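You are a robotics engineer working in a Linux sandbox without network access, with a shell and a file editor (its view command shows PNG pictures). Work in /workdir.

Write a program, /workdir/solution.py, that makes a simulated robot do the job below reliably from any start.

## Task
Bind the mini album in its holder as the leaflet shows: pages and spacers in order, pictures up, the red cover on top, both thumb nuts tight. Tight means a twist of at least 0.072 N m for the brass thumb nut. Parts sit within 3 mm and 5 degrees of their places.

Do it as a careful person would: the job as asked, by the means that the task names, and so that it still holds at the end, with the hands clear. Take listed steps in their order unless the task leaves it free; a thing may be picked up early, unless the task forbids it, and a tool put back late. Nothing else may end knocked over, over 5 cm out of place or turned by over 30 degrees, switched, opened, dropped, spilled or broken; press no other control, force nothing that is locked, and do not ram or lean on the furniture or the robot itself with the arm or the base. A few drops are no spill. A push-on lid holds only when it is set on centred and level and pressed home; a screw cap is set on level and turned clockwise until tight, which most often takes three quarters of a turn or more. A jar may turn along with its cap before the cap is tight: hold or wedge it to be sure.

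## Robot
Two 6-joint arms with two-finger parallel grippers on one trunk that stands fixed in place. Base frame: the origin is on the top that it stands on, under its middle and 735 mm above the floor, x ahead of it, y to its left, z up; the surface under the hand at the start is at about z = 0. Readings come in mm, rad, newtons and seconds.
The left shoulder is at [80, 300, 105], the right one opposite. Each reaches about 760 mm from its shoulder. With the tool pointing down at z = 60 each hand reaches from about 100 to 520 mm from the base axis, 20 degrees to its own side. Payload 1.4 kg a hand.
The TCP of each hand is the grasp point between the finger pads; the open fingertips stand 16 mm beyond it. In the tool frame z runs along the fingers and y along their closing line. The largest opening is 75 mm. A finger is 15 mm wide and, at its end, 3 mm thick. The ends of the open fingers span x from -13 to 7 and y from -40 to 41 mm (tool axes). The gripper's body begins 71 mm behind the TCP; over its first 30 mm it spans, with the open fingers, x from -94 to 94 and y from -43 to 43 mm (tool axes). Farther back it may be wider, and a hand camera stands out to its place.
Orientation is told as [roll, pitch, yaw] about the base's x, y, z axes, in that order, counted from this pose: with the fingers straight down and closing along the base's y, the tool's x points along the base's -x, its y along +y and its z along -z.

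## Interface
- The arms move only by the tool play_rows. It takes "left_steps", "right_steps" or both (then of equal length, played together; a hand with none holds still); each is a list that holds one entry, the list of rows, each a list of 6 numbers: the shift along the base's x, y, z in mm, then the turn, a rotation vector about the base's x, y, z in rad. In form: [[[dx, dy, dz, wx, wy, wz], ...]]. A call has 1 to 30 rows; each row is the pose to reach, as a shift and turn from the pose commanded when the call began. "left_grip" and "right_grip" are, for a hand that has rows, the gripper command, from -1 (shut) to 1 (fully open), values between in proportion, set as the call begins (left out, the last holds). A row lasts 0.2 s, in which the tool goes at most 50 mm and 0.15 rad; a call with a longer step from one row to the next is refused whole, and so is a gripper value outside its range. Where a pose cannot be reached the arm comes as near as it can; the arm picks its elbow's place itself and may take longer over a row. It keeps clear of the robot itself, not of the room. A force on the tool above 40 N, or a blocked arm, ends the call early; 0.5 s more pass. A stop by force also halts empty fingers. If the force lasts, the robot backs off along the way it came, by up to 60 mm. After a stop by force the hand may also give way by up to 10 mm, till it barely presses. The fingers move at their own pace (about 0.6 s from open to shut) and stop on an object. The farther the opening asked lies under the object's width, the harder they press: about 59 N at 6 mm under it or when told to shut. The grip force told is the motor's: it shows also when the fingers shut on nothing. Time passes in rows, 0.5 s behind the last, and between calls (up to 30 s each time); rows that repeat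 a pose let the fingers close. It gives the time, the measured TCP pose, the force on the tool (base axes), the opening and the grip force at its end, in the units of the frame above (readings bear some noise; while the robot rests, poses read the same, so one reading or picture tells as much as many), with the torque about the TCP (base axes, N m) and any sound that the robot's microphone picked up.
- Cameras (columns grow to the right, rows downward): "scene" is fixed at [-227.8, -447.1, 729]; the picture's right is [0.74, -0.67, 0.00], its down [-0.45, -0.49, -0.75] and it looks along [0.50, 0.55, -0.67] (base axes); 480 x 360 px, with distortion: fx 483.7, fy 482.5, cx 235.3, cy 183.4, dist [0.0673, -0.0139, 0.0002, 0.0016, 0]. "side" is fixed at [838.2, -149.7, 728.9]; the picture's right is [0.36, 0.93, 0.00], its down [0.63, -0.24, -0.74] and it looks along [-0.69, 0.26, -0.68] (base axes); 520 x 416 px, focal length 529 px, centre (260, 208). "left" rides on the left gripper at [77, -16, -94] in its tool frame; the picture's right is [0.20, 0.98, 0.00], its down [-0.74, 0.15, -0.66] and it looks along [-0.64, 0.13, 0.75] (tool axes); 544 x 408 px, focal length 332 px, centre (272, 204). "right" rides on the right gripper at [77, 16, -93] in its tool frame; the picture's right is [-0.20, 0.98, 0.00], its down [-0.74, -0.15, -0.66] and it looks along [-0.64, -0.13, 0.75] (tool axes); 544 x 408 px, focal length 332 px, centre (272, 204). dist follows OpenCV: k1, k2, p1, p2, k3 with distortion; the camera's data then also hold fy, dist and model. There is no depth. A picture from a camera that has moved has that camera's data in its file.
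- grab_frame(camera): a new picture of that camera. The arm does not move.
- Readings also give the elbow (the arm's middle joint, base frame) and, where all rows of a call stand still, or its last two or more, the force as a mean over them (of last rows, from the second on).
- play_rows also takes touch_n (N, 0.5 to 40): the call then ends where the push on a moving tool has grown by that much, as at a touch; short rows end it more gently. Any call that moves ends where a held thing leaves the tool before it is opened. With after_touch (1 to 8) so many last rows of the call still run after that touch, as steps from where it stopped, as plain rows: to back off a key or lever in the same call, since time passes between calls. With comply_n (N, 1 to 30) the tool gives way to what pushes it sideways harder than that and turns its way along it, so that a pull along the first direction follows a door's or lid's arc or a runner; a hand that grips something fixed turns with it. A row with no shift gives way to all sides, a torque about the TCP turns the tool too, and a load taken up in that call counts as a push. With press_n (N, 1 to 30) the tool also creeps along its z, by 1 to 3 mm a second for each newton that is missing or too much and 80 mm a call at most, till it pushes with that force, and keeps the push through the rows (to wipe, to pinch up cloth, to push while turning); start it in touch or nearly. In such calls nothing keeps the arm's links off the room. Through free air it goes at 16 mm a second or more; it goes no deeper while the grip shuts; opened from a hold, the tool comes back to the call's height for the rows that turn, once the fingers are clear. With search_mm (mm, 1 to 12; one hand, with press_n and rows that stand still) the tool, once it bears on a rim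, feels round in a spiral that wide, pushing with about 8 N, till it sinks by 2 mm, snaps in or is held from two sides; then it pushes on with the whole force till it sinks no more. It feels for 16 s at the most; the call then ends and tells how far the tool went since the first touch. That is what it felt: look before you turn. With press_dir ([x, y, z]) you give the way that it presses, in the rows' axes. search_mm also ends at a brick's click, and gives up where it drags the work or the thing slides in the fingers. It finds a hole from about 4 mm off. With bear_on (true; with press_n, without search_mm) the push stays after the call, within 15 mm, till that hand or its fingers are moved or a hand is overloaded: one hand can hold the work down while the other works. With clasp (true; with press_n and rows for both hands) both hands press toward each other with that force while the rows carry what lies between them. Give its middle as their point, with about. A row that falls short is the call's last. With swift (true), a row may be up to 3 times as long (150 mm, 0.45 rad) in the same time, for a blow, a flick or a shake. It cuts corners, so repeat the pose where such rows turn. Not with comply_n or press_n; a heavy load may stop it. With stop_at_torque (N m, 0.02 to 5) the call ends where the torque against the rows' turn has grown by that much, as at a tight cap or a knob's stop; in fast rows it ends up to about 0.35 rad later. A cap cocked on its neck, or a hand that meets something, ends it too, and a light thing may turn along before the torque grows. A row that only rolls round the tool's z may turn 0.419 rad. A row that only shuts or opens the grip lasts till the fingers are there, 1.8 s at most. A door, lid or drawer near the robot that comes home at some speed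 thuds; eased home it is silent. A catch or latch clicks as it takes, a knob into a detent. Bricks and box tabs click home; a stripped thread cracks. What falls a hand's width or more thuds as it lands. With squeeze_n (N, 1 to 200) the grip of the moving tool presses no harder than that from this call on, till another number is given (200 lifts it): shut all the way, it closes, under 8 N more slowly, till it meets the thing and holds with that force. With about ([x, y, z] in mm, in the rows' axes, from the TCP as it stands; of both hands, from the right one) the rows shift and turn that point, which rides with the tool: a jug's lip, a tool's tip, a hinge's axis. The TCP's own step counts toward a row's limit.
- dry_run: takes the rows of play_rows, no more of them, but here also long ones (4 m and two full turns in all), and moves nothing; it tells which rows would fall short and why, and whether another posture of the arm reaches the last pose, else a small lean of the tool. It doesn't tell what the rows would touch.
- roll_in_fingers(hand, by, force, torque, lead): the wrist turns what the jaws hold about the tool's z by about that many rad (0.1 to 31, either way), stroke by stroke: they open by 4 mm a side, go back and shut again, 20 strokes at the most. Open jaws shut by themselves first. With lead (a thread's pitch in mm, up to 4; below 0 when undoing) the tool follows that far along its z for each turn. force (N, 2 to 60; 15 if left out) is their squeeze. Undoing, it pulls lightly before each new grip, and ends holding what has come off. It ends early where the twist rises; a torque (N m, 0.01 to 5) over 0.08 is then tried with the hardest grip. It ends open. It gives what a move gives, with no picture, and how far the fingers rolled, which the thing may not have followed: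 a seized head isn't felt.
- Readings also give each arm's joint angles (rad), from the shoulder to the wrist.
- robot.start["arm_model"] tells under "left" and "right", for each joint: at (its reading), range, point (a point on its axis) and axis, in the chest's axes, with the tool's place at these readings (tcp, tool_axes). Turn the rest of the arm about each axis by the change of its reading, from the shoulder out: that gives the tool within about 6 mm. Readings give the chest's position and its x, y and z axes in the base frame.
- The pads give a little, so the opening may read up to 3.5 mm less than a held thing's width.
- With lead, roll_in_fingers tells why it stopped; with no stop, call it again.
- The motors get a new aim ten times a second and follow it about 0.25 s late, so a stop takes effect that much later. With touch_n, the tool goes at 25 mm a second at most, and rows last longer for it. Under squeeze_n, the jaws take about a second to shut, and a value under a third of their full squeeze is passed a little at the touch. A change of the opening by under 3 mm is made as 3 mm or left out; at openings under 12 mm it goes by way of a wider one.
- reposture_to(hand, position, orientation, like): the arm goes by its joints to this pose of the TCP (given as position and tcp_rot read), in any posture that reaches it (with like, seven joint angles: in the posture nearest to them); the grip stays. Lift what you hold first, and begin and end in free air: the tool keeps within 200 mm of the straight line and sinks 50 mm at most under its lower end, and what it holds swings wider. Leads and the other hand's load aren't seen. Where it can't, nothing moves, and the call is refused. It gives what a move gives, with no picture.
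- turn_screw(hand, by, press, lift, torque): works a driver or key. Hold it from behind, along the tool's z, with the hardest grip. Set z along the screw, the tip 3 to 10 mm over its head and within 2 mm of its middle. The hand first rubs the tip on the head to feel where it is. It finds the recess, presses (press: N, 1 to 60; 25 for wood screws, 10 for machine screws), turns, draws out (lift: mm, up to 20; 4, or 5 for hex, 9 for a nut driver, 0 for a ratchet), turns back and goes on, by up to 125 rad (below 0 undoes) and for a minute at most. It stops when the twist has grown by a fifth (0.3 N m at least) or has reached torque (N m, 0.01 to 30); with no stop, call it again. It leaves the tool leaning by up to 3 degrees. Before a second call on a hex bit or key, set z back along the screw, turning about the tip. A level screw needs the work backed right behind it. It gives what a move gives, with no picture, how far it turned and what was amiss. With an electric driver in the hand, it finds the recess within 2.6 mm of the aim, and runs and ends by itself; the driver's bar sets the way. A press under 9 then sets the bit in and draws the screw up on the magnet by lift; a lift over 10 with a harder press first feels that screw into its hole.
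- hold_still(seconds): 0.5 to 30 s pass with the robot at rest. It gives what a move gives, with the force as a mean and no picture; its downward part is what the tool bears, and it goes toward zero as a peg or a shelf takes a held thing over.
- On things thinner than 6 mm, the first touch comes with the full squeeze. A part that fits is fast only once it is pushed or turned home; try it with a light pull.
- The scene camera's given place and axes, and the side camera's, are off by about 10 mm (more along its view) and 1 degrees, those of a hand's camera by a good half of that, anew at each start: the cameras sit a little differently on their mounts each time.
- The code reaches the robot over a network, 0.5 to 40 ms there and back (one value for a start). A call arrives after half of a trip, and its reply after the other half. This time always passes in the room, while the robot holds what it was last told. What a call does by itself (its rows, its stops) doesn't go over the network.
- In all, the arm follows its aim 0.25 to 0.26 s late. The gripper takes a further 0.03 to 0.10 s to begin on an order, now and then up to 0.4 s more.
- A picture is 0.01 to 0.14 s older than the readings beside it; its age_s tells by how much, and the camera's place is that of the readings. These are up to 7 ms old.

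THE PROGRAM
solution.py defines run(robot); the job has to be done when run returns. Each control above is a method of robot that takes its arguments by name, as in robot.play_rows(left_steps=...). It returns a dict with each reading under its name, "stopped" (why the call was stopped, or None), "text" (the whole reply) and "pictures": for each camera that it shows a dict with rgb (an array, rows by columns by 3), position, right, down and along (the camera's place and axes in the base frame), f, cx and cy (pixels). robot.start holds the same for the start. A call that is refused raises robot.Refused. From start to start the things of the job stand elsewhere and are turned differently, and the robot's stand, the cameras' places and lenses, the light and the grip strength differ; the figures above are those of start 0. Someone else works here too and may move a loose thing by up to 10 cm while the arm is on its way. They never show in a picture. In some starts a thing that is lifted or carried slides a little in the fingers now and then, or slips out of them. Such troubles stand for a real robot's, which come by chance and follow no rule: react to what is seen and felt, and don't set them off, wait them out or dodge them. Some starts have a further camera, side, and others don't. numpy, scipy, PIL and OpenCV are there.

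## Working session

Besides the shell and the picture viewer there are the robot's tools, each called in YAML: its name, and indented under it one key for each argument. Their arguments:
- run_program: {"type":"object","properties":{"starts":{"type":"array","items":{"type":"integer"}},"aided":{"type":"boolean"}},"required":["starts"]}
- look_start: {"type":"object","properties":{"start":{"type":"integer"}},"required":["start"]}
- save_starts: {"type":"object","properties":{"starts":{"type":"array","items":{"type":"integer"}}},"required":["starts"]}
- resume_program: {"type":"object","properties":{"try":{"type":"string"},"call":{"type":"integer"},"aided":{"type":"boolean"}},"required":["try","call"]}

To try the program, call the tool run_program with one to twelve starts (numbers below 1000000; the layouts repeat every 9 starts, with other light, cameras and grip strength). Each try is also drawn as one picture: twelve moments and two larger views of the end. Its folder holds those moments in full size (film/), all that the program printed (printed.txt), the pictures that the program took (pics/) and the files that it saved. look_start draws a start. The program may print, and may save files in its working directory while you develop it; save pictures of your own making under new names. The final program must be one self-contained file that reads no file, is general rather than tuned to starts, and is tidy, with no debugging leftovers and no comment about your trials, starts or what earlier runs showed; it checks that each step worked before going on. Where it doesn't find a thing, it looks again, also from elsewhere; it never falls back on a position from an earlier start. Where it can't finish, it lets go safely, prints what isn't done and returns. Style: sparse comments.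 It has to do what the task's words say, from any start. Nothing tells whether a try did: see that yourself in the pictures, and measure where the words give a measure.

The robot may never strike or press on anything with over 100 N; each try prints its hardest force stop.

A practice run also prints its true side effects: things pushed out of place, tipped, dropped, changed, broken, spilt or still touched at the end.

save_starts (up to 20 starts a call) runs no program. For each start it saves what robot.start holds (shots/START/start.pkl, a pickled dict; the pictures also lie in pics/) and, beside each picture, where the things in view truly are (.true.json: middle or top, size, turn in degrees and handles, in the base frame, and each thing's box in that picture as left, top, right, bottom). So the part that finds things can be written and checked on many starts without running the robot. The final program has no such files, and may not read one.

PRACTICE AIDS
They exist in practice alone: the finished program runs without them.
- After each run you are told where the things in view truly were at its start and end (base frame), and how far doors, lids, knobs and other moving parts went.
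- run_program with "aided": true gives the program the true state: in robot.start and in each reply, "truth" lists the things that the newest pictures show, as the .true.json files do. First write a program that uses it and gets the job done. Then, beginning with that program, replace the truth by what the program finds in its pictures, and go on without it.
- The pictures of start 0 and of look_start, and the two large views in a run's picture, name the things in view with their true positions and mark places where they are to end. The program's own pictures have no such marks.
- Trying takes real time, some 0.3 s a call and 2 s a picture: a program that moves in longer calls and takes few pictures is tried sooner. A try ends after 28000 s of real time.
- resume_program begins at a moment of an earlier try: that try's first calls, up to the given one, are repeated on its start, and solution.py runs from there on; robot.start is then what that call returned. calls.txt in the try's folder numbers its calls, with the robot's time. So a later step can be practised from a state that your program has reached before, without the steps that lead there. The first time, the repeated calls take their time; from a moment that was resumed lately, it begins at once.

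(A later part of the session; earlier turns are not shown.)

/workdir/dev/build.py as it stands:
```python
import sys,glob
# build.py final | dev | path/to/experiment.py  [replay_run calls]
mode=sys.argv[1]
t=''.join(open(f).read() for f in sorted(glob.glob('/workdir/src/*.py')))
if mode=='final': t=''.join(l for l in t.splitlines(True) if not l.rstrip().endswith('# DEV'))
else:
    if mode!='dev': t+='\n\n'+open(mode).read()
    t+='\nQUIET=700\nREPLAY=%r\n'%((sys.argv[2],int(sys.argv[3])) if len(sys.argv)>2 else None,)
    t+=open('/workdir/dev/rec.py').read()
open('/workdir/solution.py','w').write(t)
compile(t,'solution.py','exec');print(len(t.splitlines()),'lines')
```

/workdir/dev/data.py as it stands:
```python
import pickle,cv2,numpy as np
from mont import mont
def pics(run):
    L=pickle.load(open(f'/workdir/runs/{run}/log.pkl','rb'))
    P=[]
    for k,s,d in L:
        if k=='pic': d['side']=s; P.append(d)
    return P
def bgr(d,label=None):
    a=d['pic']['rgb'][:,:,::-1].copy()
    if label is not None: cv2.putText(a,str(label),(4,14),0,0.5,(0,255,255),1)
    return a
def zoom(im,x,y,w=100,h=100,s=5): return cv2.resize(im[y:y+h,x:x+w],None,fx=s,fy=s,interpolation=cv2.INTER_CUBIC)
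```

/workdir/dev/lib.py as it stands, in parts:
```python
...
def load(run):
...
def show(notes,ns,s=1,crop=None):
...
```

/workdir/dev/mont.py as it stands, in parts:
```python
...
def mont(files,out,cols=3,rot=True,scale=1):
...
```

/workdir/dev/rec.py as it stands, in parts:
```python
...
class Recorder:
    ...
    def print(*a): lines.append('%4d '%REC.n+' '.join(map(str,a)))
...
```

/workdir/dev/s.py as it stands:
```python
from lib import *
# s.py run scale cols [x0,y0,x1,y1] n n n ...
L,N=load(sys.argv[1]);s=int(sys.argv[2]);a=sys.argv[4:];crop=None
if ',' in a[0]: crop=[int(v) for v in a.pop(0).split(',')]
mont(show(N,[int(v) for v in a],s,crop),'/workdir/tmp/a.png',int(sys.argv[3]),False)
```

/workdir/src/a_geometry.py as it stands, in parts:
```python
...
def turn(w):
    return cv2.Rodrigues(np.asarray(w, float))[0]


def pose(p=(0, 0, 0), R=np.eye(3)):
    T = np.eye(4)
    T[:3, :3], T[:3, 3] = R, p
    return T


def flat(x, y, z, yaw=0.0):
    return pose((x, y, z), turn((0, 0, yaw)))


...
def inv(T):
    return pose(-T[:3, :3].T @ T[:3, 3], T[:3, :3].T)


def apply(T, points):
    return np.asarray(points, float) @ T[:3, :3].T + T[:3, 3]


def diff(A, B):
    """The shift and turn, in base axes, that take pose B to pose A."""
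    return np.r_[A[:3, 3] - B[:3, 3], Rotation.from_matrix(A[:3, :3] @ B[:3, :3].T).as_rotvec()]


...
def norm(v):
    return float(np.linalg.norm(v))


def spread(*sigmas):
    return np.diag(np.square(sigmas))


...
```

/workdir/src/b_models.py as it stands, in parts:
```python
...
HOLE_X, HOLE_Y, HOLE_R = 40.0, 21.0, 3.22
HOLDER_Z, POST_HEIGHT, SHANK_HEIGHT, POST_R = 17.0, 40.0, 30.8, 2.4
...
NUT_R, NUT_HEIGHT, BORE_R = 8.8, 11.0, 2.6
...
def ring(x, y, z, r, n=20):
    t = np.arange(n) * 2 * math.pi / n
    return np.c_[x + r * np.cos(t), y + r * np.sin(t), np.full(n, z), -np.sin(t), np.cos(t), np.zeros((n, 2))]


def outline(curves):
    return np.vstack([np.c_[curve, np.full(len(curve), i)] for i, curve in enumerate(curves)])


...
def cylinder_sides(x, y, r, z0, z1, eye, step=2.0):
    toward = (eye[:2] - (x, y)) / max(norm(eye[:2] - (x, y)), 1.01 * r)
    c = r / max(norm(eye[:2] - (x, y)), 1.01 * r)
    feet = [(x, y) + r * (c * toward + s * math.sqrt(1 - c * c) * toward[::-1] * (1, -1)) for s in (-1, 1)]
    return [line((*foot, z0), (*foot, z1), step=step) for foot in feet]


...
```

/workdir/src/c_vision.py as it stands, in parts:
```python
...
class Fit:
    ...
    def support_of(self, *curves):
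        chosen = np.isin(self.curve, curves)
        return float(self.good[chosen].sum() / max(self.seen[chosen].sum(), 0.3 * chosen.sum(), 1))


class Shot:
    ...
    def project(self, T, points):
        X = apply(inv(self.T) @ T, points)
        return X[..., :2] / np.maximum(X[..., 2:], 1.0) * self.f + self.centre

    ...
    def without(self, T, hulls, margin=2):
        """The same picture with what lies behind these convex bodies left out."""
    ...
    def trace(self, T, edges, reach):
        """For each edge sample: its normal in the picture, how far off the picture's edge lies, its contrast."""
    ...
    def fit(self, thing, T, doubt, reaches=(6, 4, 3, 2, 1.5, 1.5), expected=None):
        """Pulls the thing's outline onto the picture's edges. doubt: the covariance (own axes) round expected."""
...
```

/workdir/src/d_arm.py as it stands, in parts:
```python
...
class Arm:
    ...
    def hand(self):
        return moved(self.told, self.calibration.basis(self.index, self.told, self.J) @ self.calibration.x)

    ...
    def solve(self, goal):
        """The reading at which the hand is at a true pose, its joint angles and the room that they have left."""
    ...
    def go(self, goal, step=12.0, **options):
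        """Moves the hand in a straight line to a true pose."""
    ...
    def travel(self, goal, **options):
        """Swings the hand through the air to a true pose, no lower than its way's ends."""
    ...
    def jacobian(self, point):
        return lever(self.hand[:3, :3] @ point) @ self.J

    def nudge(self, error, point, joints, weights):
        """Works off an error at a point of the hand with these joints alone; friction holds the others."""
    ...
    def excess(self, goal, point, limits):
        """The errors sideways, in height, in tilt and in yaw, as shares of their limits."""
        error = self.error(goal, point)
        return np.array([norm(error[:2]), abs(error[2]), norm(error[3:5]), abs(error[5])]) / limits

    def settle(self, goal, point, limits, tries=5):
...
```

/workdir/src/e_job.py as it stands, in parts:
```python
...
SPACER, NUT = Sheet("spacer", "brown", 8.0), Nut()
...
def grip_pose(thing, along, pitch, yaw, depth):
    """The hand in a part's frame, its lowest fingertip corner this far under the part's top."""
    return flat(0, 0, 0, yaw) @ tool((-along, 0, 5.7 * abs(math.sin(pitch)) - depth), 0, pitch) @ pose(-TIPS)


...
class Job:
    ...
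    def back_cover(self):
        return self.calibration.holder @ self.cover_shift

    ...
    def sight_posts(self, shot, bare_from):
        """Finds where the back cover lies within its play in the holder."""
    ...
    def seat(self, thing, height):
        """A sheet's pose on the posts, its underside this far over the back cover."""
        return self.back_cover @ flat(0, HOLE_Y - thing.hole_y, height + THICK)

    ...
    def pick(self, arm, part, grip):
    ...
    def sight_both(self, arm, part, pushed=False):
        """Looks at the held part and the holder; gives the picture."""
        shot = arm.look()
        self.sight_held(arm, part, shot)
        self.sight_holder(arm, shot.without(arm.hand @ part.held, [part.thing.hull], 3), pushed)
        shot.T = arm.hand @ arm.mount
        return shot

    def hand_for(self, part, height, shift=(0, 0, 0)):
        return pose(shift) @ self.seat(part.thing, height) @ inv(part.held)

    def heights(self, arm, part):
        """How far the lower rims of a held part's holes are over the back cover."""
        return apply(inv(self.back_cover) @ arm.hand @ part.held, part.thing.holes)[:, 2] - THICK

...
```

```bash
cd /workdir; cat shots/0/pics/000_side.true.json | python3 -c "
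import json,sys
d=json.load(sys.stdin)
for t in (d if isinstance(d,list) else d.get('things',d)): print(t)
"; ls shots/0/pics; cat dev/e_views.py
```

```text
{'name': 'blue album page', 'centre': [227.0, -127.0, 12.0], 'size': [58.0, 120.0, 6.0], 'yaw': -79.0, 'tilt': 0, 'foot_top_z': [9.0, 15.0], 'box': [119, 255, 177, 316]}
{'name': 'chipboard spacer', 'centre': [344.0, 234.0, 11.0], 'size': [16.0, 120.0, 3.0], 'yaw': -1.0, 'tilt': 0, 'foot_top_z': [9.0, 12.0], 'box': [331, 265, 396, 289]}
{'name': 'yellow album page', 'centre': [203.0, 377.0, 12.0], 'size': [58.0, 120.0, 6.0], 'yaw': -85.0, 'tilt': 0, 'foot_top_z': [9.0, 15.0], 'box': [364, 185, 419, 227]}
{'name': 'chipboard spacer', 'centre': [346.0, -73.0, 11.0], 'size': [16.0, 120.0, 3.0], 'yaw': 4.0, 'tilt': 0, 'foot_top_z': [9.0, 12.0], 'box': [158, 313, 232, 347]}
{'name': 'pink album page', 'centre': [210.0, -41.0, 12.0], 'size': [58.0, 120.0, 6.0], 'yaw': -79.0, 'tilt': 0, 'foot_top_z': [9.0, 15.0], 'box': [164, 237, 223, 294]}
{'name': 'chipboard spacer', 'centre': [390.0, 233.0, 11.0], 'size': [16.0, 120.0, 3.0], 'yaw': -1.0, 'tilt': 0, 'foot_top_z': [9.0, 12.0], 'box': [342, 283, 409, 310]}
{'name': 'green album page', 'centre': [218.0, 202.0, 12.0], 'size': [58.0, 120.0, 6.0], 'yaw': -85.0, 'tilt': 0, 'foot_top_z': [9.0, 15.0], 'box': [289, 209, 346, 260]}
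{'name': 'chipboard spacer', 'centre': [392.0, -70.0, 11.0], 'size': [16.0, 120.0, 3.0], 'yaw': 4.0, 'tilt': 0, 'foot_top_z': [9.0, 12.0], 'box': [167, 334, 243, 371]}
{'name': 'white title page', 'centre': [210.0, 289.0, 11.0], 'size': [58.0, 120.0, 3.0], 'yaw': -85.0, 'tilt': 0, 'foot_top_z': [9.0, 12.0], 'box': [327, 197, 386, 245]}
{'name': 'album front cover', 'centre': [244.0, -214.0, 11.0], 'size': [58.0, 120.0, 3.0], 'yaw': -79.0, 'tilt': 0, 'foot_top_z': [9.0, 12.0], 'box': [70, 275, 128, 340]}
{'name': 'brass thumb nut', 'centre': [369.0, 99.0, 6.0], 'size': [18.0, 18.0, 11.0], 'yaw': -97.0, 'tilt': 0, 'foot_top_z': [0.0, 11.0], 'box': [294, 305, 305, 317]}
{'name': 'brass thumb nut', 'centre': [396.0, 29.0, 6.0], 'size': [18.0, 18.0, 11.0], 'yaw': -103.0, 'tilt': 0, 'foot_top_z': [0.0, 11.0], 'box': [260, 330, 272, 343]}
{'name': 'spacer rest', 'centre': [367.0, 233.0, 5.0], 'size': [80.0, 60.0, 9.0], 'yaw': -1.0, 'tilt': 0, 'foot_top_z': [0.0, 9.0], 'box': [344, 266, 396, 312]}
{'name': 'album leaflet', 'centre': [538.0, 226.0, 133.0], 'size': [420.0, 193.0, 265.0], 'yaw': -92.0, 'tilt': 0, 'foot_top_z': [0.0, 265.0], 'box': [269, 284, 520, 416]}
{'name': 'letter t type block', 'centre': [549.0, -223.0, 12.0], 'size': [26.0, 42.0, 23.0], 'yaw': 3.0, 'tilt': 0, 'foot_top_z': [0.0, 23.0]}
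{'name': 'wood furniture strip', 'centre': [492.0, -155.0, 6.0], 'size': [144.0, 14.0, 12.0], 'yaw': 90.0, 'tilt': 0, 'foot_top_z': [0.0, 12.0], 'box': [195, 408, 218, 416]}
000_left.json
000_left.png
000_left.true.json
000_right.json
000_right.png
000_right.true.json
000_scene.json
000_scene.png
000_scene.true.json
000_side.json
000_side.png
000_side.true.json
def bind(s):
    for arm in s.arms: s.get_bearings(arm); s.survey(arm); s.park(arm)
    part=max((p for p in s.parts if p.thing is ORDER[0]),key=lambda p:p.merit); arm,grip=s.plan(part); s.pick(arm,part,grip); s.thread(arm,part)
    for arm in s.arms[::-1]:
        for x,y,z,yaw,pitch,roll in ((-20,0,75,0,0,0),(-10,20,65,0.2,0.2,0),(-40,-20,62,-0.3,-0.2,0),(0,0,75,0.6,0.1,0),(0,0,75,-0.6,0.1,0),(0,10,72,1.2,0.1,0),(0,10,72,-1.2,0.1,0),(-30,0,62,0,0.1,0.2),(-30,10,62,0,0.1,-0.2),(-60,0,62,0,-0.3,0),(10,10,70,0,0.35,0),(0,0,90,1.57,0.2,0),(0,0,90,-1.57,0.2,0)):
            g=s.calibration.holder@flat(0,0,0,yaw)@tool((x,y,z+5),0,pitch,roll)
            if arm.solve(g)[2]<0.03 or not arm.is_free(g): print('skip',x,y,z,yaw); continue
            arm.travel(g,grip=75); s.sight_holder(arm,arm.look())
        s.park(arm)
Job.bind=bind
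```

```bash
cd /workdir; python3 dev/s.py 016 2 1 515; ls runs/016_start0/film
```

```text
00_0s.png
01_28s.png
02_56s.png
03_97s.png
04_122s.png
05_152s.png
06_189s.png
07_236s.png
08_294s.png
09_408s.png
10_502s.png
11_588s.png
```

View /workdir/tmp/a.png

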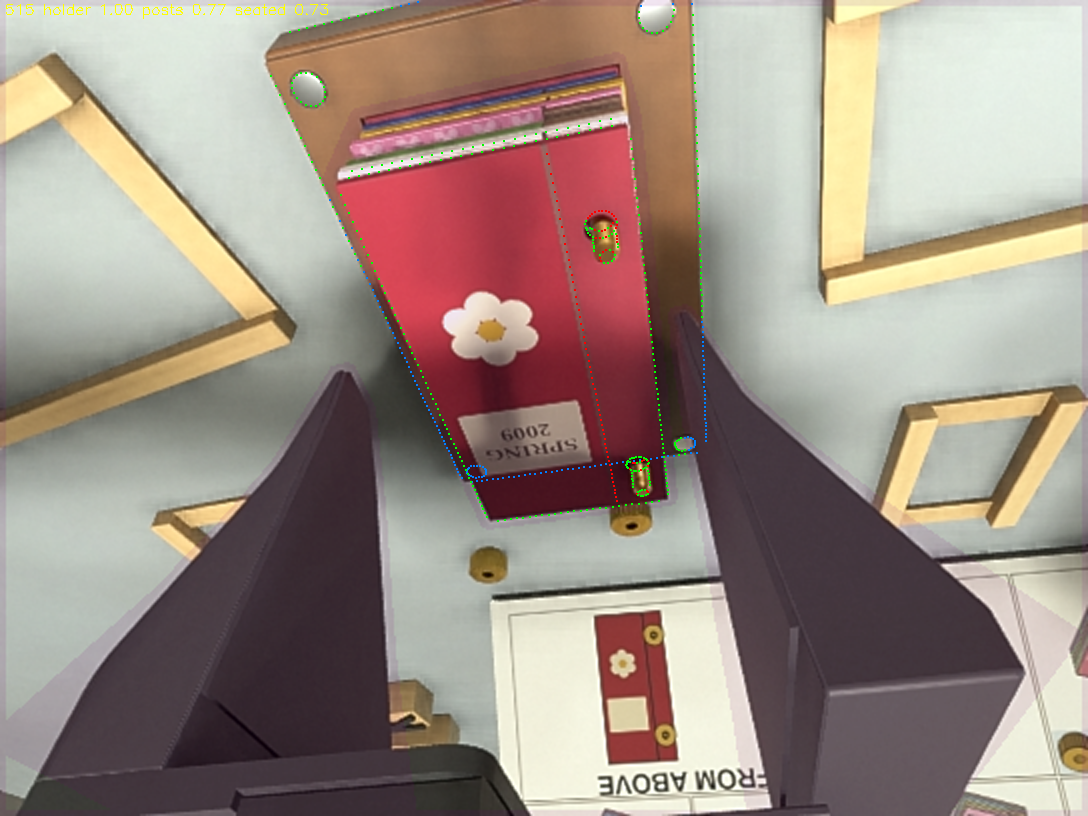

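```bash
cd /workdir; cat > dev/n0.py <<'E'
import json,glob,numpy as np,cv2,math
ims=[]
for s in range(9):
    T={}
    for f in glob.glob(f'shots/{s}/pics/*.true.json')+glob.glob(f'shots/{s+9}/pics/*.true.json'):
        d=json.load(open(f))
        for t in (d if isinstance(d,list) else d['things']): T[(t['name'],tuple(t['centre']))]=t
    im=np.full((480,480,3),255,np.uint8);k=0.62
    P=lambda x,y:(int(240-(y-60)*k),int(440-(x-40)*k))
    for t in T.values():
        a=math.radians(t['yaw']);c=np.array(t['centre'][:2]);u=np.array([math.cos(a),math.sin(a)]);v=np.array([-u[1],u[0]])
        w,l=t['size'][:2]
        if 'nut' in t['name']: cv2.circle(im,P(*c),6,(0,140,220),-1);cv2.circle(im,P(*c),int(27*k),(0,140,220),1);continue
        best=[c+i*u*l/2+j*v*w/2 for i,j in((1,1),(1,-1),(-1,-1),(-1,1))] if 0 else [c+i*u*w/2+j*v*l/2 for i,j in((1,1),(1,-1),(-1,-1),(-1,1))]
        col=(0,0,255) if 'holder' in t['name'] else (0,150,0) if 'rest' in t['name'] else (200,200,200) if ('page' in t['name'] or 'spacer' in t['name'] or 'cover' in t['name']) else (255,0,0)
        cv2.polylines(im,[np.array([P(*p) for p in best])],True,col,1)
        if col==(255,0,0): cv2.putText(im,t['name'][:14]+' %d'%t['foot_top_z'][1],P(*c),0,0.35,col,1)
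    cv2.putText(im,str(s),(5,20),0,0.7,(0,0,0),2);ims.append(im)
    print(s,[t['centre'] for t in T.values() if 'nut' in t['name']])
cv2.imwrite('tmp/a.png',np.vstack([np.hstack(ims[i:i+3]) for i in (0,3,6)]))
E
python3 dev/n0.py
```

```text
0 [[369.0, 99.0, 6.0], [396.0, 29.0, 6.0]]
1 [[357.0, 114.0, 6.0], [361.0, 21.0, 6.0]]
2 [[352.0, 104.0, 6.0], [300.0, 14.0, 6.0]]
3 [[435.0, 148.0, 6.0], [399.0, 72.0, 6.0]]
4 [[253.0, -17.0, 6.0], [332.0, -3.0, 6.0]]
5 [[382.0, 125.0, 6.0], [358.0, 60.0, 6.0]]
6 [[386.0, 101.0, 6.0], [361.0, 40.0, 6.0]]
7 [[410.0, 105.0, 6.0], [321.0, -7.0, 6.0]]
8 [[261.0, 156.0, 6.0], [386.0, 52.0, 6.0]]
```

View /workdir/tmp/a.png

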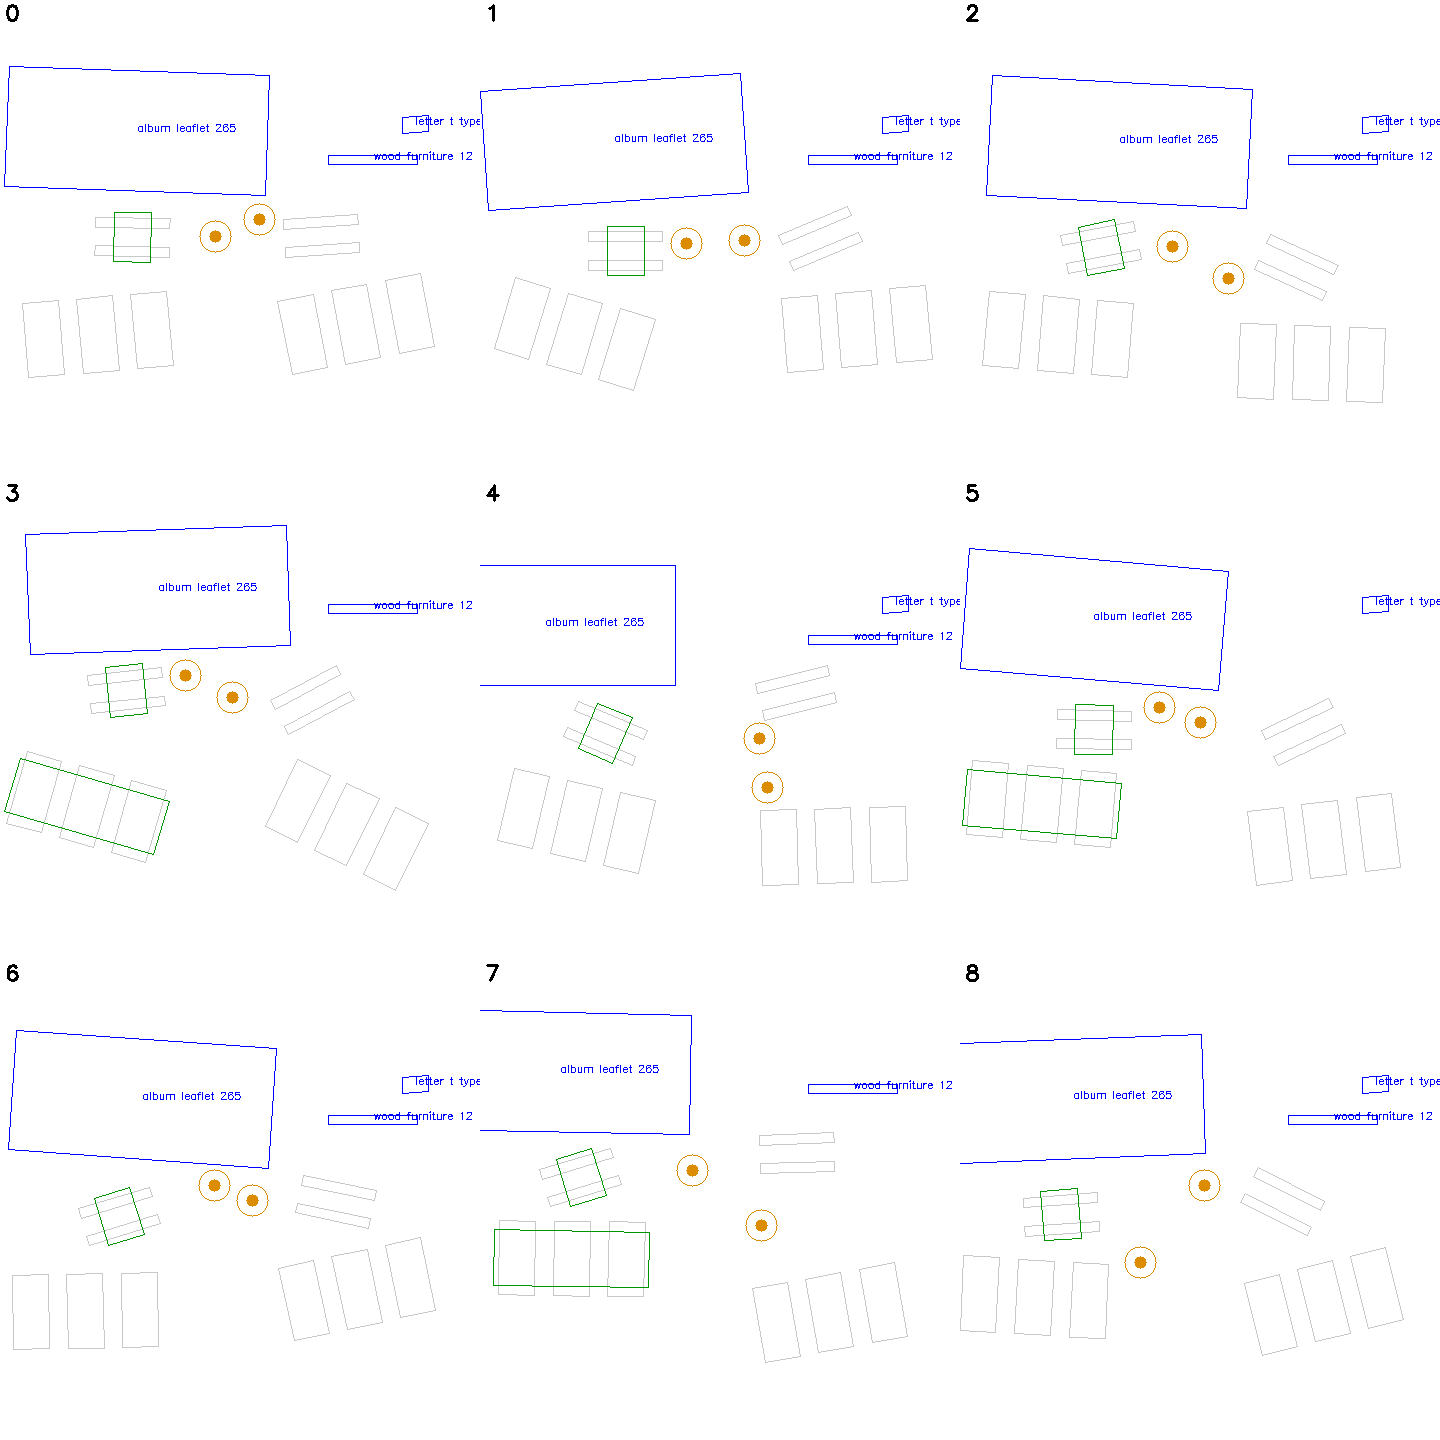

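```bash
cd /workdir; cp -r src tmp/src016; cat > dev/e_nut1.py <<'E'
_bind=Job.bind
def tr(arm,name='thumb nut'):
    t=[e for e in REC.log if e[0]=='grab_frame'][-1][2].get('truth',[])
    return [(x['name'][:16],x['centre'],x['yaw'],x['tilt']) for x in t if 'nut' in x['name'] or 'back' in x['name'] or 'front' in x['name']]
def nut_on(s,arm,part,px,yaw):
    s.seat=lambda thing,height: s.back_cover@flat(px,HOLE_Y,height+NUT_HEIGHT,yaw)
    s.heights=lambda arm,part: apply(inv(s.back_cover)@arm.hand@part.held,part.thing.holes)[:,2]-NUT_HEIGHT
    arm.travel(s.hand_for(part,POST_HEIGHT+18,(-5,0,0)))
    shot=s.sight_both(arm,part); s.sight_posts(shot.without(arm.hand@part.held,[NUT.hull]),32)
    at=lambda: print('at',apply(inv(s.back_cover)@arm.hand@part.held,part.thing.holes-(0,0,NUT_HEIGHT))[0]-(px,21,0),'tilt',diff(arm.hand@part.held,s.seat(NUT,0))[3:]*1e3,arm.force,tr(arm))
    def poised(h):
        twist=arm.jacobian(part.middle)[:,1]; twist,level=twist/twist[2],s.hand_for(part,POST_HEIGHT); c=apply(level,part.middle)
        return pose(c+twist[:3]*(h-POST_HEIGHT),turn(twist[3:]*(h-POST_HEIGHT+3)))@pose(-c)@level
    arm.go(poised(48),step=8); arm.settle(poised(44),part.middle,(1,1.5,0.02,0.05),3)
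    for i in range(10):
        s.sight_both(arm,part); at(); goal=poised(np.clip(s.heights(arm,part).mean(),42,45))
        if arm.excess(goal,part.middle,(0.35,1.2,0.03,0.1)).max()<1+0.1*i: break
        arm.settle(goal,part.middle,(0.35,1.2,0.03,0.1),7)
    for i in range(3):
        arm.nudge(np.array([0,0,-5,0,0,0.]),part.middle,arm.SHOULDER,[0,0,1,0,0,0]); s.sight_both(arm,part,True); at()
def bind(s):
    _bind(s)
    part=max((p for p in s.parts if p.thing is NUT),key=lambda p:p.T[1,3]); arm=s.arms[0]
    part.T=flat(*part.T[:3,3],-1.4); grip=grip_pose(NUT,0,0,0,8)
    s.pick(arm,part,grip); print('held',part.held[:3,3],tr(arm))
    nut_on(s,arm,part,-40,0)
    print(arm.reply['text'])
Job.bind=bind
E
python3 dev/build.py dev/e_nut1.py 016_start0 516
```

```text
1092 lines
```

resume_program:
  try: "016_start0"
  call: 516
  aided: true

```text
start 0: the program ran to its end; ended at 655 s after 35 calls; force stops 0; side effects: album nut is still touched; picture: runs/017_start0/film.png
truly, at the start (base frame, mm): blue album page middle [227.0, -127.0, 12.0], turned -79.0 degrees; chipboard spacer middle [344.0, 234.0, 11.0], turned -1.0 degrees; yellow album page middle [203.0, 377.0, 12.0], turned -85.0 degrees; chipboard spacer middle [346.0, -73.0, 11.0], turned 4.0 degrees; pink album page middle [210.0, -41.0, 12.0], turned -79.0 degrees; chipboard spacer middle [390.0, 233.0, 11.0], turned -1.0 degrees; green album page middle [218.0, 202.0, 12.0], turned -85.0 degrees; chipboard spacer middle [392.0, -70.0, 11.0], turned 4.0 degrees; white title page middle [210.0, 289.0, 11.0], turned -85.0 degrees; album front cover middle [244.0, -214.0, 11.0], turned -79.0 degrees; brass thumb nut middle [369.0, 99.0, 6.0], turned -97.0 degrees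; brass thumb nut middle [396.0, 29.0, 6.0], turned -103.0 degrees; spacer rest middle [367.0, 233.0, 5.0], turned -1.0 degrees; album leaflet middle [538.0, 226.0, 133.0], turned -92.0 degrees; letter t type block middle [549.0, -223.0, 12.0], turned 3.0 degrees; wood furniture strip middle [492.0, -155.0, 6.0], turned 90.0 degrees
truly, at the end (base frame, mm): blue album page middle [242.0, 85.0, 20.0], turned -89.0 degrees; chipboard spacer middle [241.0, 106.0, 33.0], turned -90.0 degrees; yellow album page middle [241.0, 86.0, 26.0], turned -90.0 degrees; chipboard spacer middle [242.0, 107.0, 21.0], turned -90.0 degrees; pink album page middle [241.0, 85.0, 32.0], turned -90.0 degrees; chipboard spacer middle [241.0, 106.0, 39.0], turned -90.0 degrees; green album page middle [242.0, 85.0, 38.0], turned -90.0 degrees; chipboard spacer middle [242.0, 106.0, 27.0], turned -90.0 degrees; white title page middle [241.0, 85.0, 42.0], turned -90.0 degrees; album front cover middle [242.0, 85.0, 45.0], turned -90.0 degrees; brass thumb nut middle [201.0, 106.0, 57.0], turned -20.0 degrees; brass thumb nut middle [396.0, 29.0, 6.0], turned -103.0 degrees; album back cover middle [242.0, 85.0, 36.0], turned -90.0 degrees; page rest middle [210.0, 289.0, 5.0], turned -85.0 degrees; spacer rest middle [367.0, 233.0, 5.0], turned -1.0 degrees; page rest middle [227.0, -127.0, 5.0], turned -79.0 degrees
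.004, 0.084]
left_ft_force: [-2.5, 3.2, 4.2]
left_wrist_torque: [-0.18, -0.06, 0.06]
left_finger_gap: 15.8
left_gripper_force: 28.0
left_joint angles: [0.815, -0.003, 0.0, 2.051, 1.073, 1.559, 0.899]
left_elbow: [72.9, 286.1, 369.0]
right_position: [312.3, -328.5, 118.1]
right_tcp_rot: [0.046, -0.061, -0.058]
right_ft_force: [2.8, -0.4, 0.4]
right_wrist_torque: [-0.05, 0.02, -0.02]
right_finger_gap: 68.2
right_gripper_force: 0.1
right_joint angles: [-0.131, 0.044, 0.0, 1.801, 1.239, 1.522, -0.075]
right_elbow: [91.0, -303.9, 369.0]
left joints allow a turn about the tool's z of: [3.142, -1.047]
chest position: [0.1, -0.1, 105.0]
chest axes: [[1.0, 0.0, 0.0], [0.0, 1.0, 0.0], [0.0, 0.0, 1.0]] 
cpu 46
```

```bash
cd /workdir; awk '$1>=516' runs/017_start0/out.txt | cut -c1-330 | head -50; python3 - <<'E'
import sys;sys.path.insert(0,'dev')
from lib import *
L,N=load('017');ns=sorted({d['n'] for d in N if d['n']>516 and 'fit' in d});print(ns)
mont(show(N,[ns[0],ns[2],ns[4],ns[5],ns[-3],ns[-1]],1),'tmp/a.png',3,False)
E
```

```text
 529    grasp error [-0.7  0.1  0.2 -5.1  5.6  0.8]
 530    gap 16.0 28.5
 533 held [-0.3 -0.   7.8] [('album front cove', [242.0, 85.0, 45.0], -90.0, 0), ('brass thumb nut', [368.0, 101.0, 69.0], -98.0, 1), ('brass thumb nut', [396.0, 29.0, 6.0], -103.0, 0), ('album back cover', [242.0, 85.0, 36.0], -90.0, 0)]
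 535    posts 0.8 0.1 [-0.3  0.2 -0.1]
 538 at [-0.  -1.4 44.1] tilt [-29.4 -29.8  -6.2] [-1.4 -0.2  0.9] [('album front cove', [242.0, 85.0, 45.0], -90.0, 0), ('brass thumb nut', [200.0, 105.0, 68.0], -20.0, 2), ('brass thumb nut', [396.0, 29.0, 6.0], -103.0, 0), ('album back cover', [242.0, 85.0, 36.0], -90.0, 0)]
 545 at [ 0.4 -0.3 44.1] tilt [-24.2 -32.5   0.8] [-0.1  0.3 -1.1] [('album front cove', [242.0, 85.0, 45.0], -90.0, 0), ('brass thumb nut', [201.0, 106.0, 68.0], -19.0, 2), ('brass thumb nut', [396.0, 29.0, 6.0], -103.0, 0), ('album back cover', [242.0, 85.0, 36.0], -90.0, 0)]
 547 at [-0.4  0.6 38.5] tilt [ -4.5 -15.5   0.4] [-1.1  0.6  0.4] [('album front cove', [242.0, 85.0, 45.0], -90.0, 0), ('brass thumb nut', [200.0, 107.0, 62.0], -20.0, 1), ('brass thumb nut', [396.0, 29.0, 6.0], -103.0, 0), ('album back cover', [242.0, 85.0, 36.0], -90.0, 0)]
 549 at [ 0.8 -0.4 33.9] tilt [ 6.  -5.1  2.6] [-1.  -0.3  0.5] [('album front cove', [242.0, 85.0, 46.0], -90.0, 1), ('brass thumb nut', [202.0, 106.0, 58.0], -20.0, 1), ('brass thumb nut', [396.0, 29.0, 6.0], -103.0, 0), ('album back cover', [242.0, 85.0, 36.0], -90.0, 1)]
 551 at [ 0.9 -0.2 33.2] tilt [10.3 -1.1  3.7] [-2.5  3.2  4.2] [('album front cove', [242.0, 85.0, 45.0], -90.0, 0), ('brass thumb nut', [201.0, 106.0, 57.0], -20.0, 0), ('brass thumb nut', [396.0, 29.0, 6.0], -103.0, 0), ('album back cover', [242.0, 85.0, 36.0], -90.0, 0)]
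 551 time_s: 655.0
left_position: [199.3, 98.7, 69.8]
left_tcp_rot: [-0.024, -0.004, 0.084]
left_ft_force: [-2.5, 3.2, 4.2]
left_wrist_torque: [-0.18, -0.06, 0.06]
left_finger_gap: 15.8
left_gripper_force: 28.0
left_joint angles: [0.815, -0.003, 0.0, 2.051, 1.073, 1.559, 0.899]
left_elbow: [72.9, 286.1, 369.0]
right_position: [312.3, -328.5, 118.1]
right_tcp_rot: [0.046, -0.061, -0.058]
right_ft_force: [2.8, -0.4, 0.4]
right_wrist_torque: [-0.05, 0.02, -0.02]
right_finger_gap: 68.2
right_gripper_force: 0.1
right_joint angles: [-0.131, 0.044, 0.0, 1.801, 1.239, 1.522, -0.075]
right_elbow: [91.0, -303.9, 369.0]
left joints allow a turn about the tool's z of: [3.142, -1.047]
chest position: [0.1, -0.1, 105.0]
chest axes: [[1.0, 0.0, 0.0], [0.0, 1.0, 0.0], [0.0, 0.0, 1.0]]
[518, 520, 524, 526, 529, 533, 535, 538, 545, 547, 549, 551]
```

View /workdir/tmp/a.png

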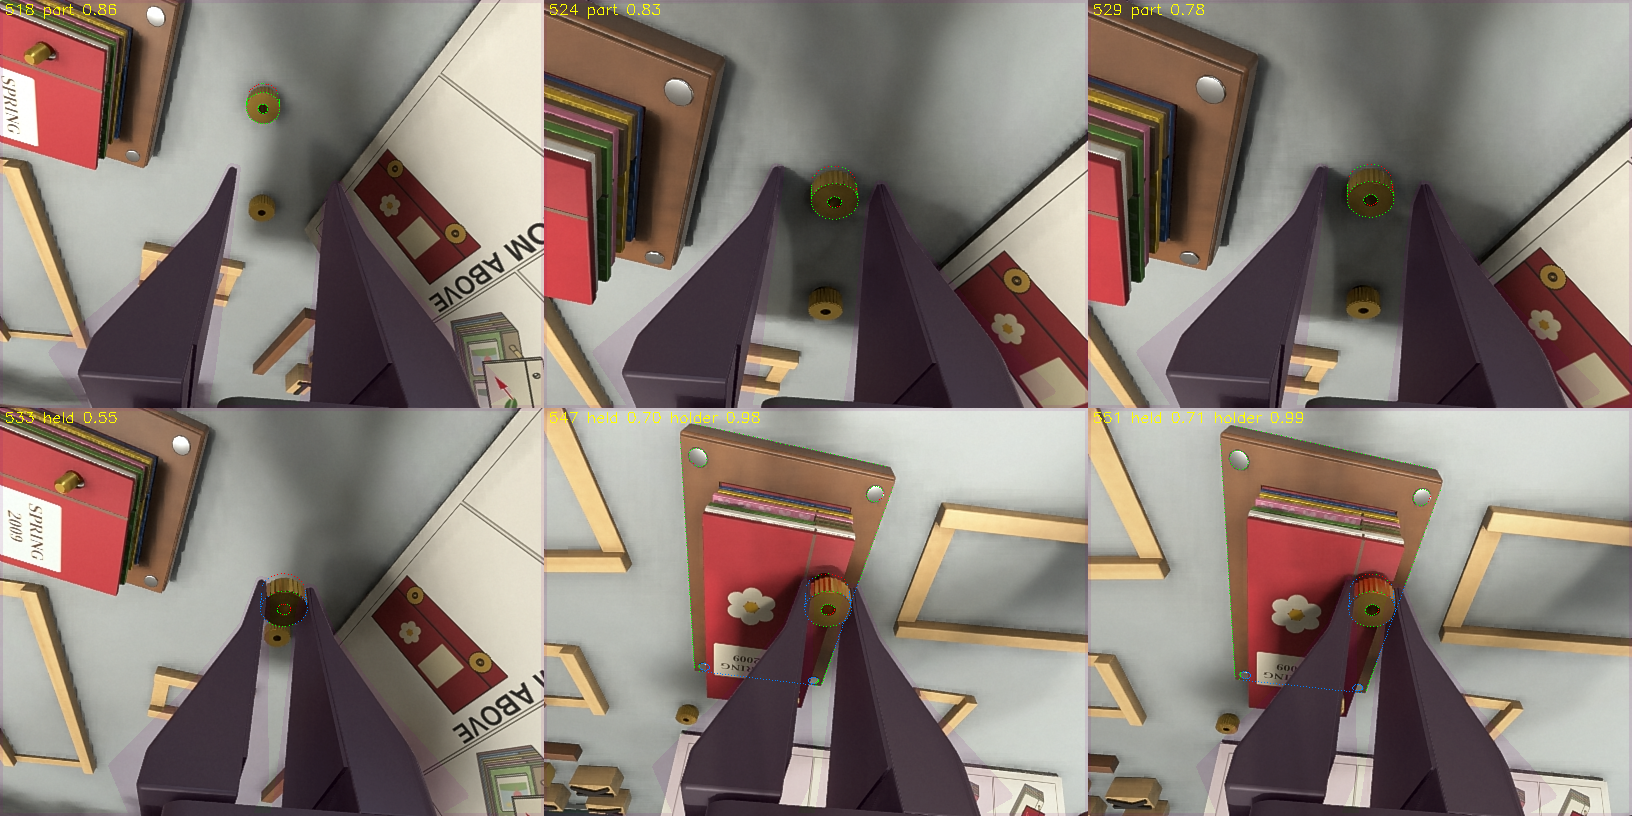

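```bash
cd /workdir; python3 - <<'E'
import sys;sys.path.insert(0,'dev')
from lib import *
L,N=load('017');out=[]
for n,c in ((518,(263,105)),(524,(290,195)),(533,(284,192)),(538,(284,192)),(551,(284,192)),(524,(281,302))):
    d=[d for d in N if d['n']==n and 'fit' in d][0]
    im=d['pic']['rgb'][c[1]-40:c[1]+40,c[0]-40:c[0]+40,::-1]
    im=(255*(im/255.)**0.7).astype(np.uint8)
    out.append(cv2.resize(im,None,fx=6,fy=6,interpolation=cv2.INTER_CUBIC))
mont(out,'tmp/a.png',3,False)
E
```

```text
(no output)
```

View /workdir/tmp/a.png

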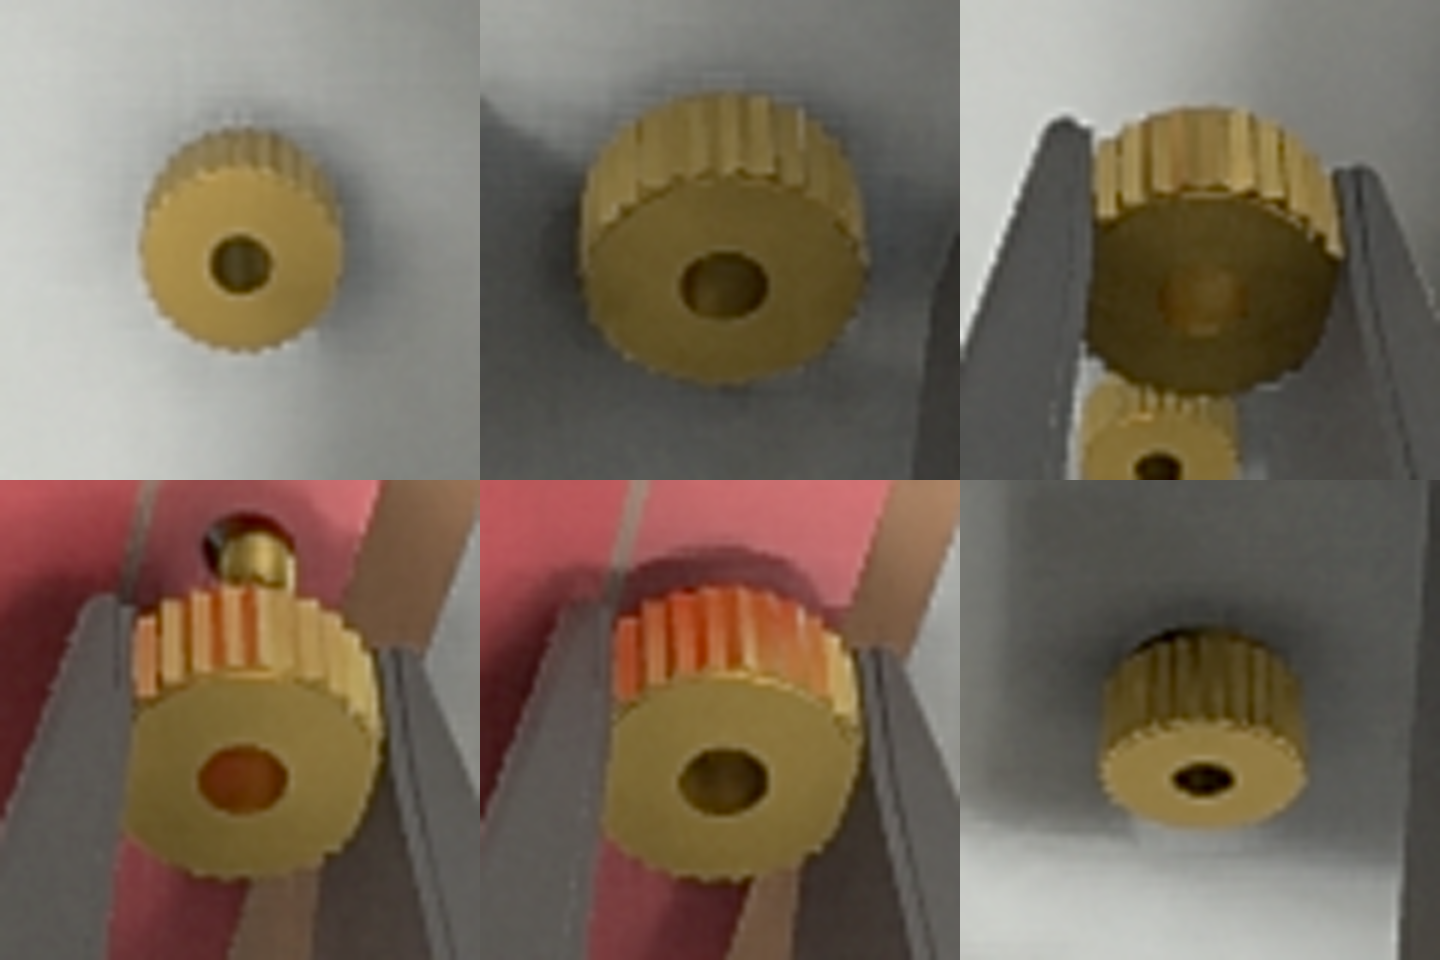

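```bash
cd /workdir; cat > dev/n1.py <<'E'
from lib import *
L,N=load('017')
class Nut2(Nut):
    def __init__(s,r,h,b): s.r,s.h,s.b=r,h,b
    def edges(s,eye):
        foot=ring(0,0,-s.h,s.r,48); foot=foot[foot[:,:2]@eye[:2]>s.r**2+0.2*s.r*norm(eye[:2])]
        return outline([ring(0,0,0,s.r,48),ring(0,0,0,s.b,24),foot,*cylinder_sides(0,0,s.r,-s.h+1,-1,eye,1.0)])
for d in N:
    if d['n']>516 and d['tag'] in('part','held'):
        sh=d['shot'];T=d['fit'].T;th=Nut2(8.8,8,2.6)
        doubt=spread(2,2,0.3,.004,.004,.01) if d['tag']=='part' else spread(1,1,0.3,.004,.004,.01)
        f=sh.fit(th,T,doubt,(4,3,2,1.5,1.5))
        e=th.edges(apply(inv(f.T),sh.T[:3,3]));uv,n,off,c,seen=sh.trace(f.T,e,2)
        # params: x,y,r,h,b
        def P(p):
            q=e[:,:3].copy();k=e[:,7];rad=np.c_[q[:,:2]/np.linalg.norm(q[:,:2],axis=1)[:,None],0*k]
            q+=rad*np.where(k==1,p[4],p[2])[:,None];q[:,2]-=p[3]*(k==2);q[:,:2]+=p[:2]
            return ((sh.project(f.T,q)-uv)*n).sum(1)
        J=np.stack([P(v*1e-2)*100 for v in np.eye(5)],1);w=f.good*1.
        p=np.linalg.solve(J.T@(J*w[:,None])+.01*np.eye(5),J.T@(w*off))
        print(d['n'],d['tag'],round(f.support,2),p[2:]+(8.8,8,2.6),diff(f.T,T)[:3],[round(f.support_of(i),2) for i in range(5)])
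E
python3 dev/n1.py
```

```text
518 part 0.99 [8.82 7.86 2.69] [ 0.05 -0.04 -0.  ] [0.98, 1.0, 1.0, 1.0, 1.0]
520 part 0.96 [8.78 8.18 2.7 ] [ 0.03  0.01 -0.  ] [0.98, 0.92, 0.95, 1.0, 1.0]
524 part 0.91 [8.79 8.16 2.69] [-0.01 -0.02 -0.01] [0.98, 0.75, 1.0, 1.0, 0.67]
526 part 0.88 [8.87 8.15 2.69] [0.01 0.06 0.03] [0.98, 0.67, 1.0, 1.0, 0.5]
529 part 0.87 [8.83 8.2  2.69] [0.   0.06 0.02] [0.98, 0.71, 0.95, 1.0, 0.33]
533 held 0.8 [8.84 8.16 2.59] [-0.02  0.09 -0.  ] [0.95, 0.58, 1.0, 0.0, 0.0]
535 held 0.81 [8.86 8.35 2.73] [-0.13  0.08  0.01] [0.94, 0.62, 1.0, 0.0, 0.0]
538 held 0.81 [8.83 8.4  2.73] [-0.13  0.1   0.  ] [0.94, 0.67, 0.92, 0.0, 0.0]
545 held 0.85 [8.81 8.41 2.73] [-0.13  0.09  0.  ] [1.0, 0.67, 1.0, 0.0, 0.0]
547 held 0.85 [8.81 8.52 2.75] [-0.13  0.12  0.  ] [1.0, 0.71, 0.92, 0.0, 0.0]
549 held 0.94 [8.78 8.61 2.75] [-0.12  0.17  0.  ] [1.0, 0.88, 1.0, 0.0, 0.0]
551 held 0.91 [8.77 8.68 2.76] [-0.16  0.2   0.01] [0.89, 0.88, 1.0, 0.0, 0.0]
```

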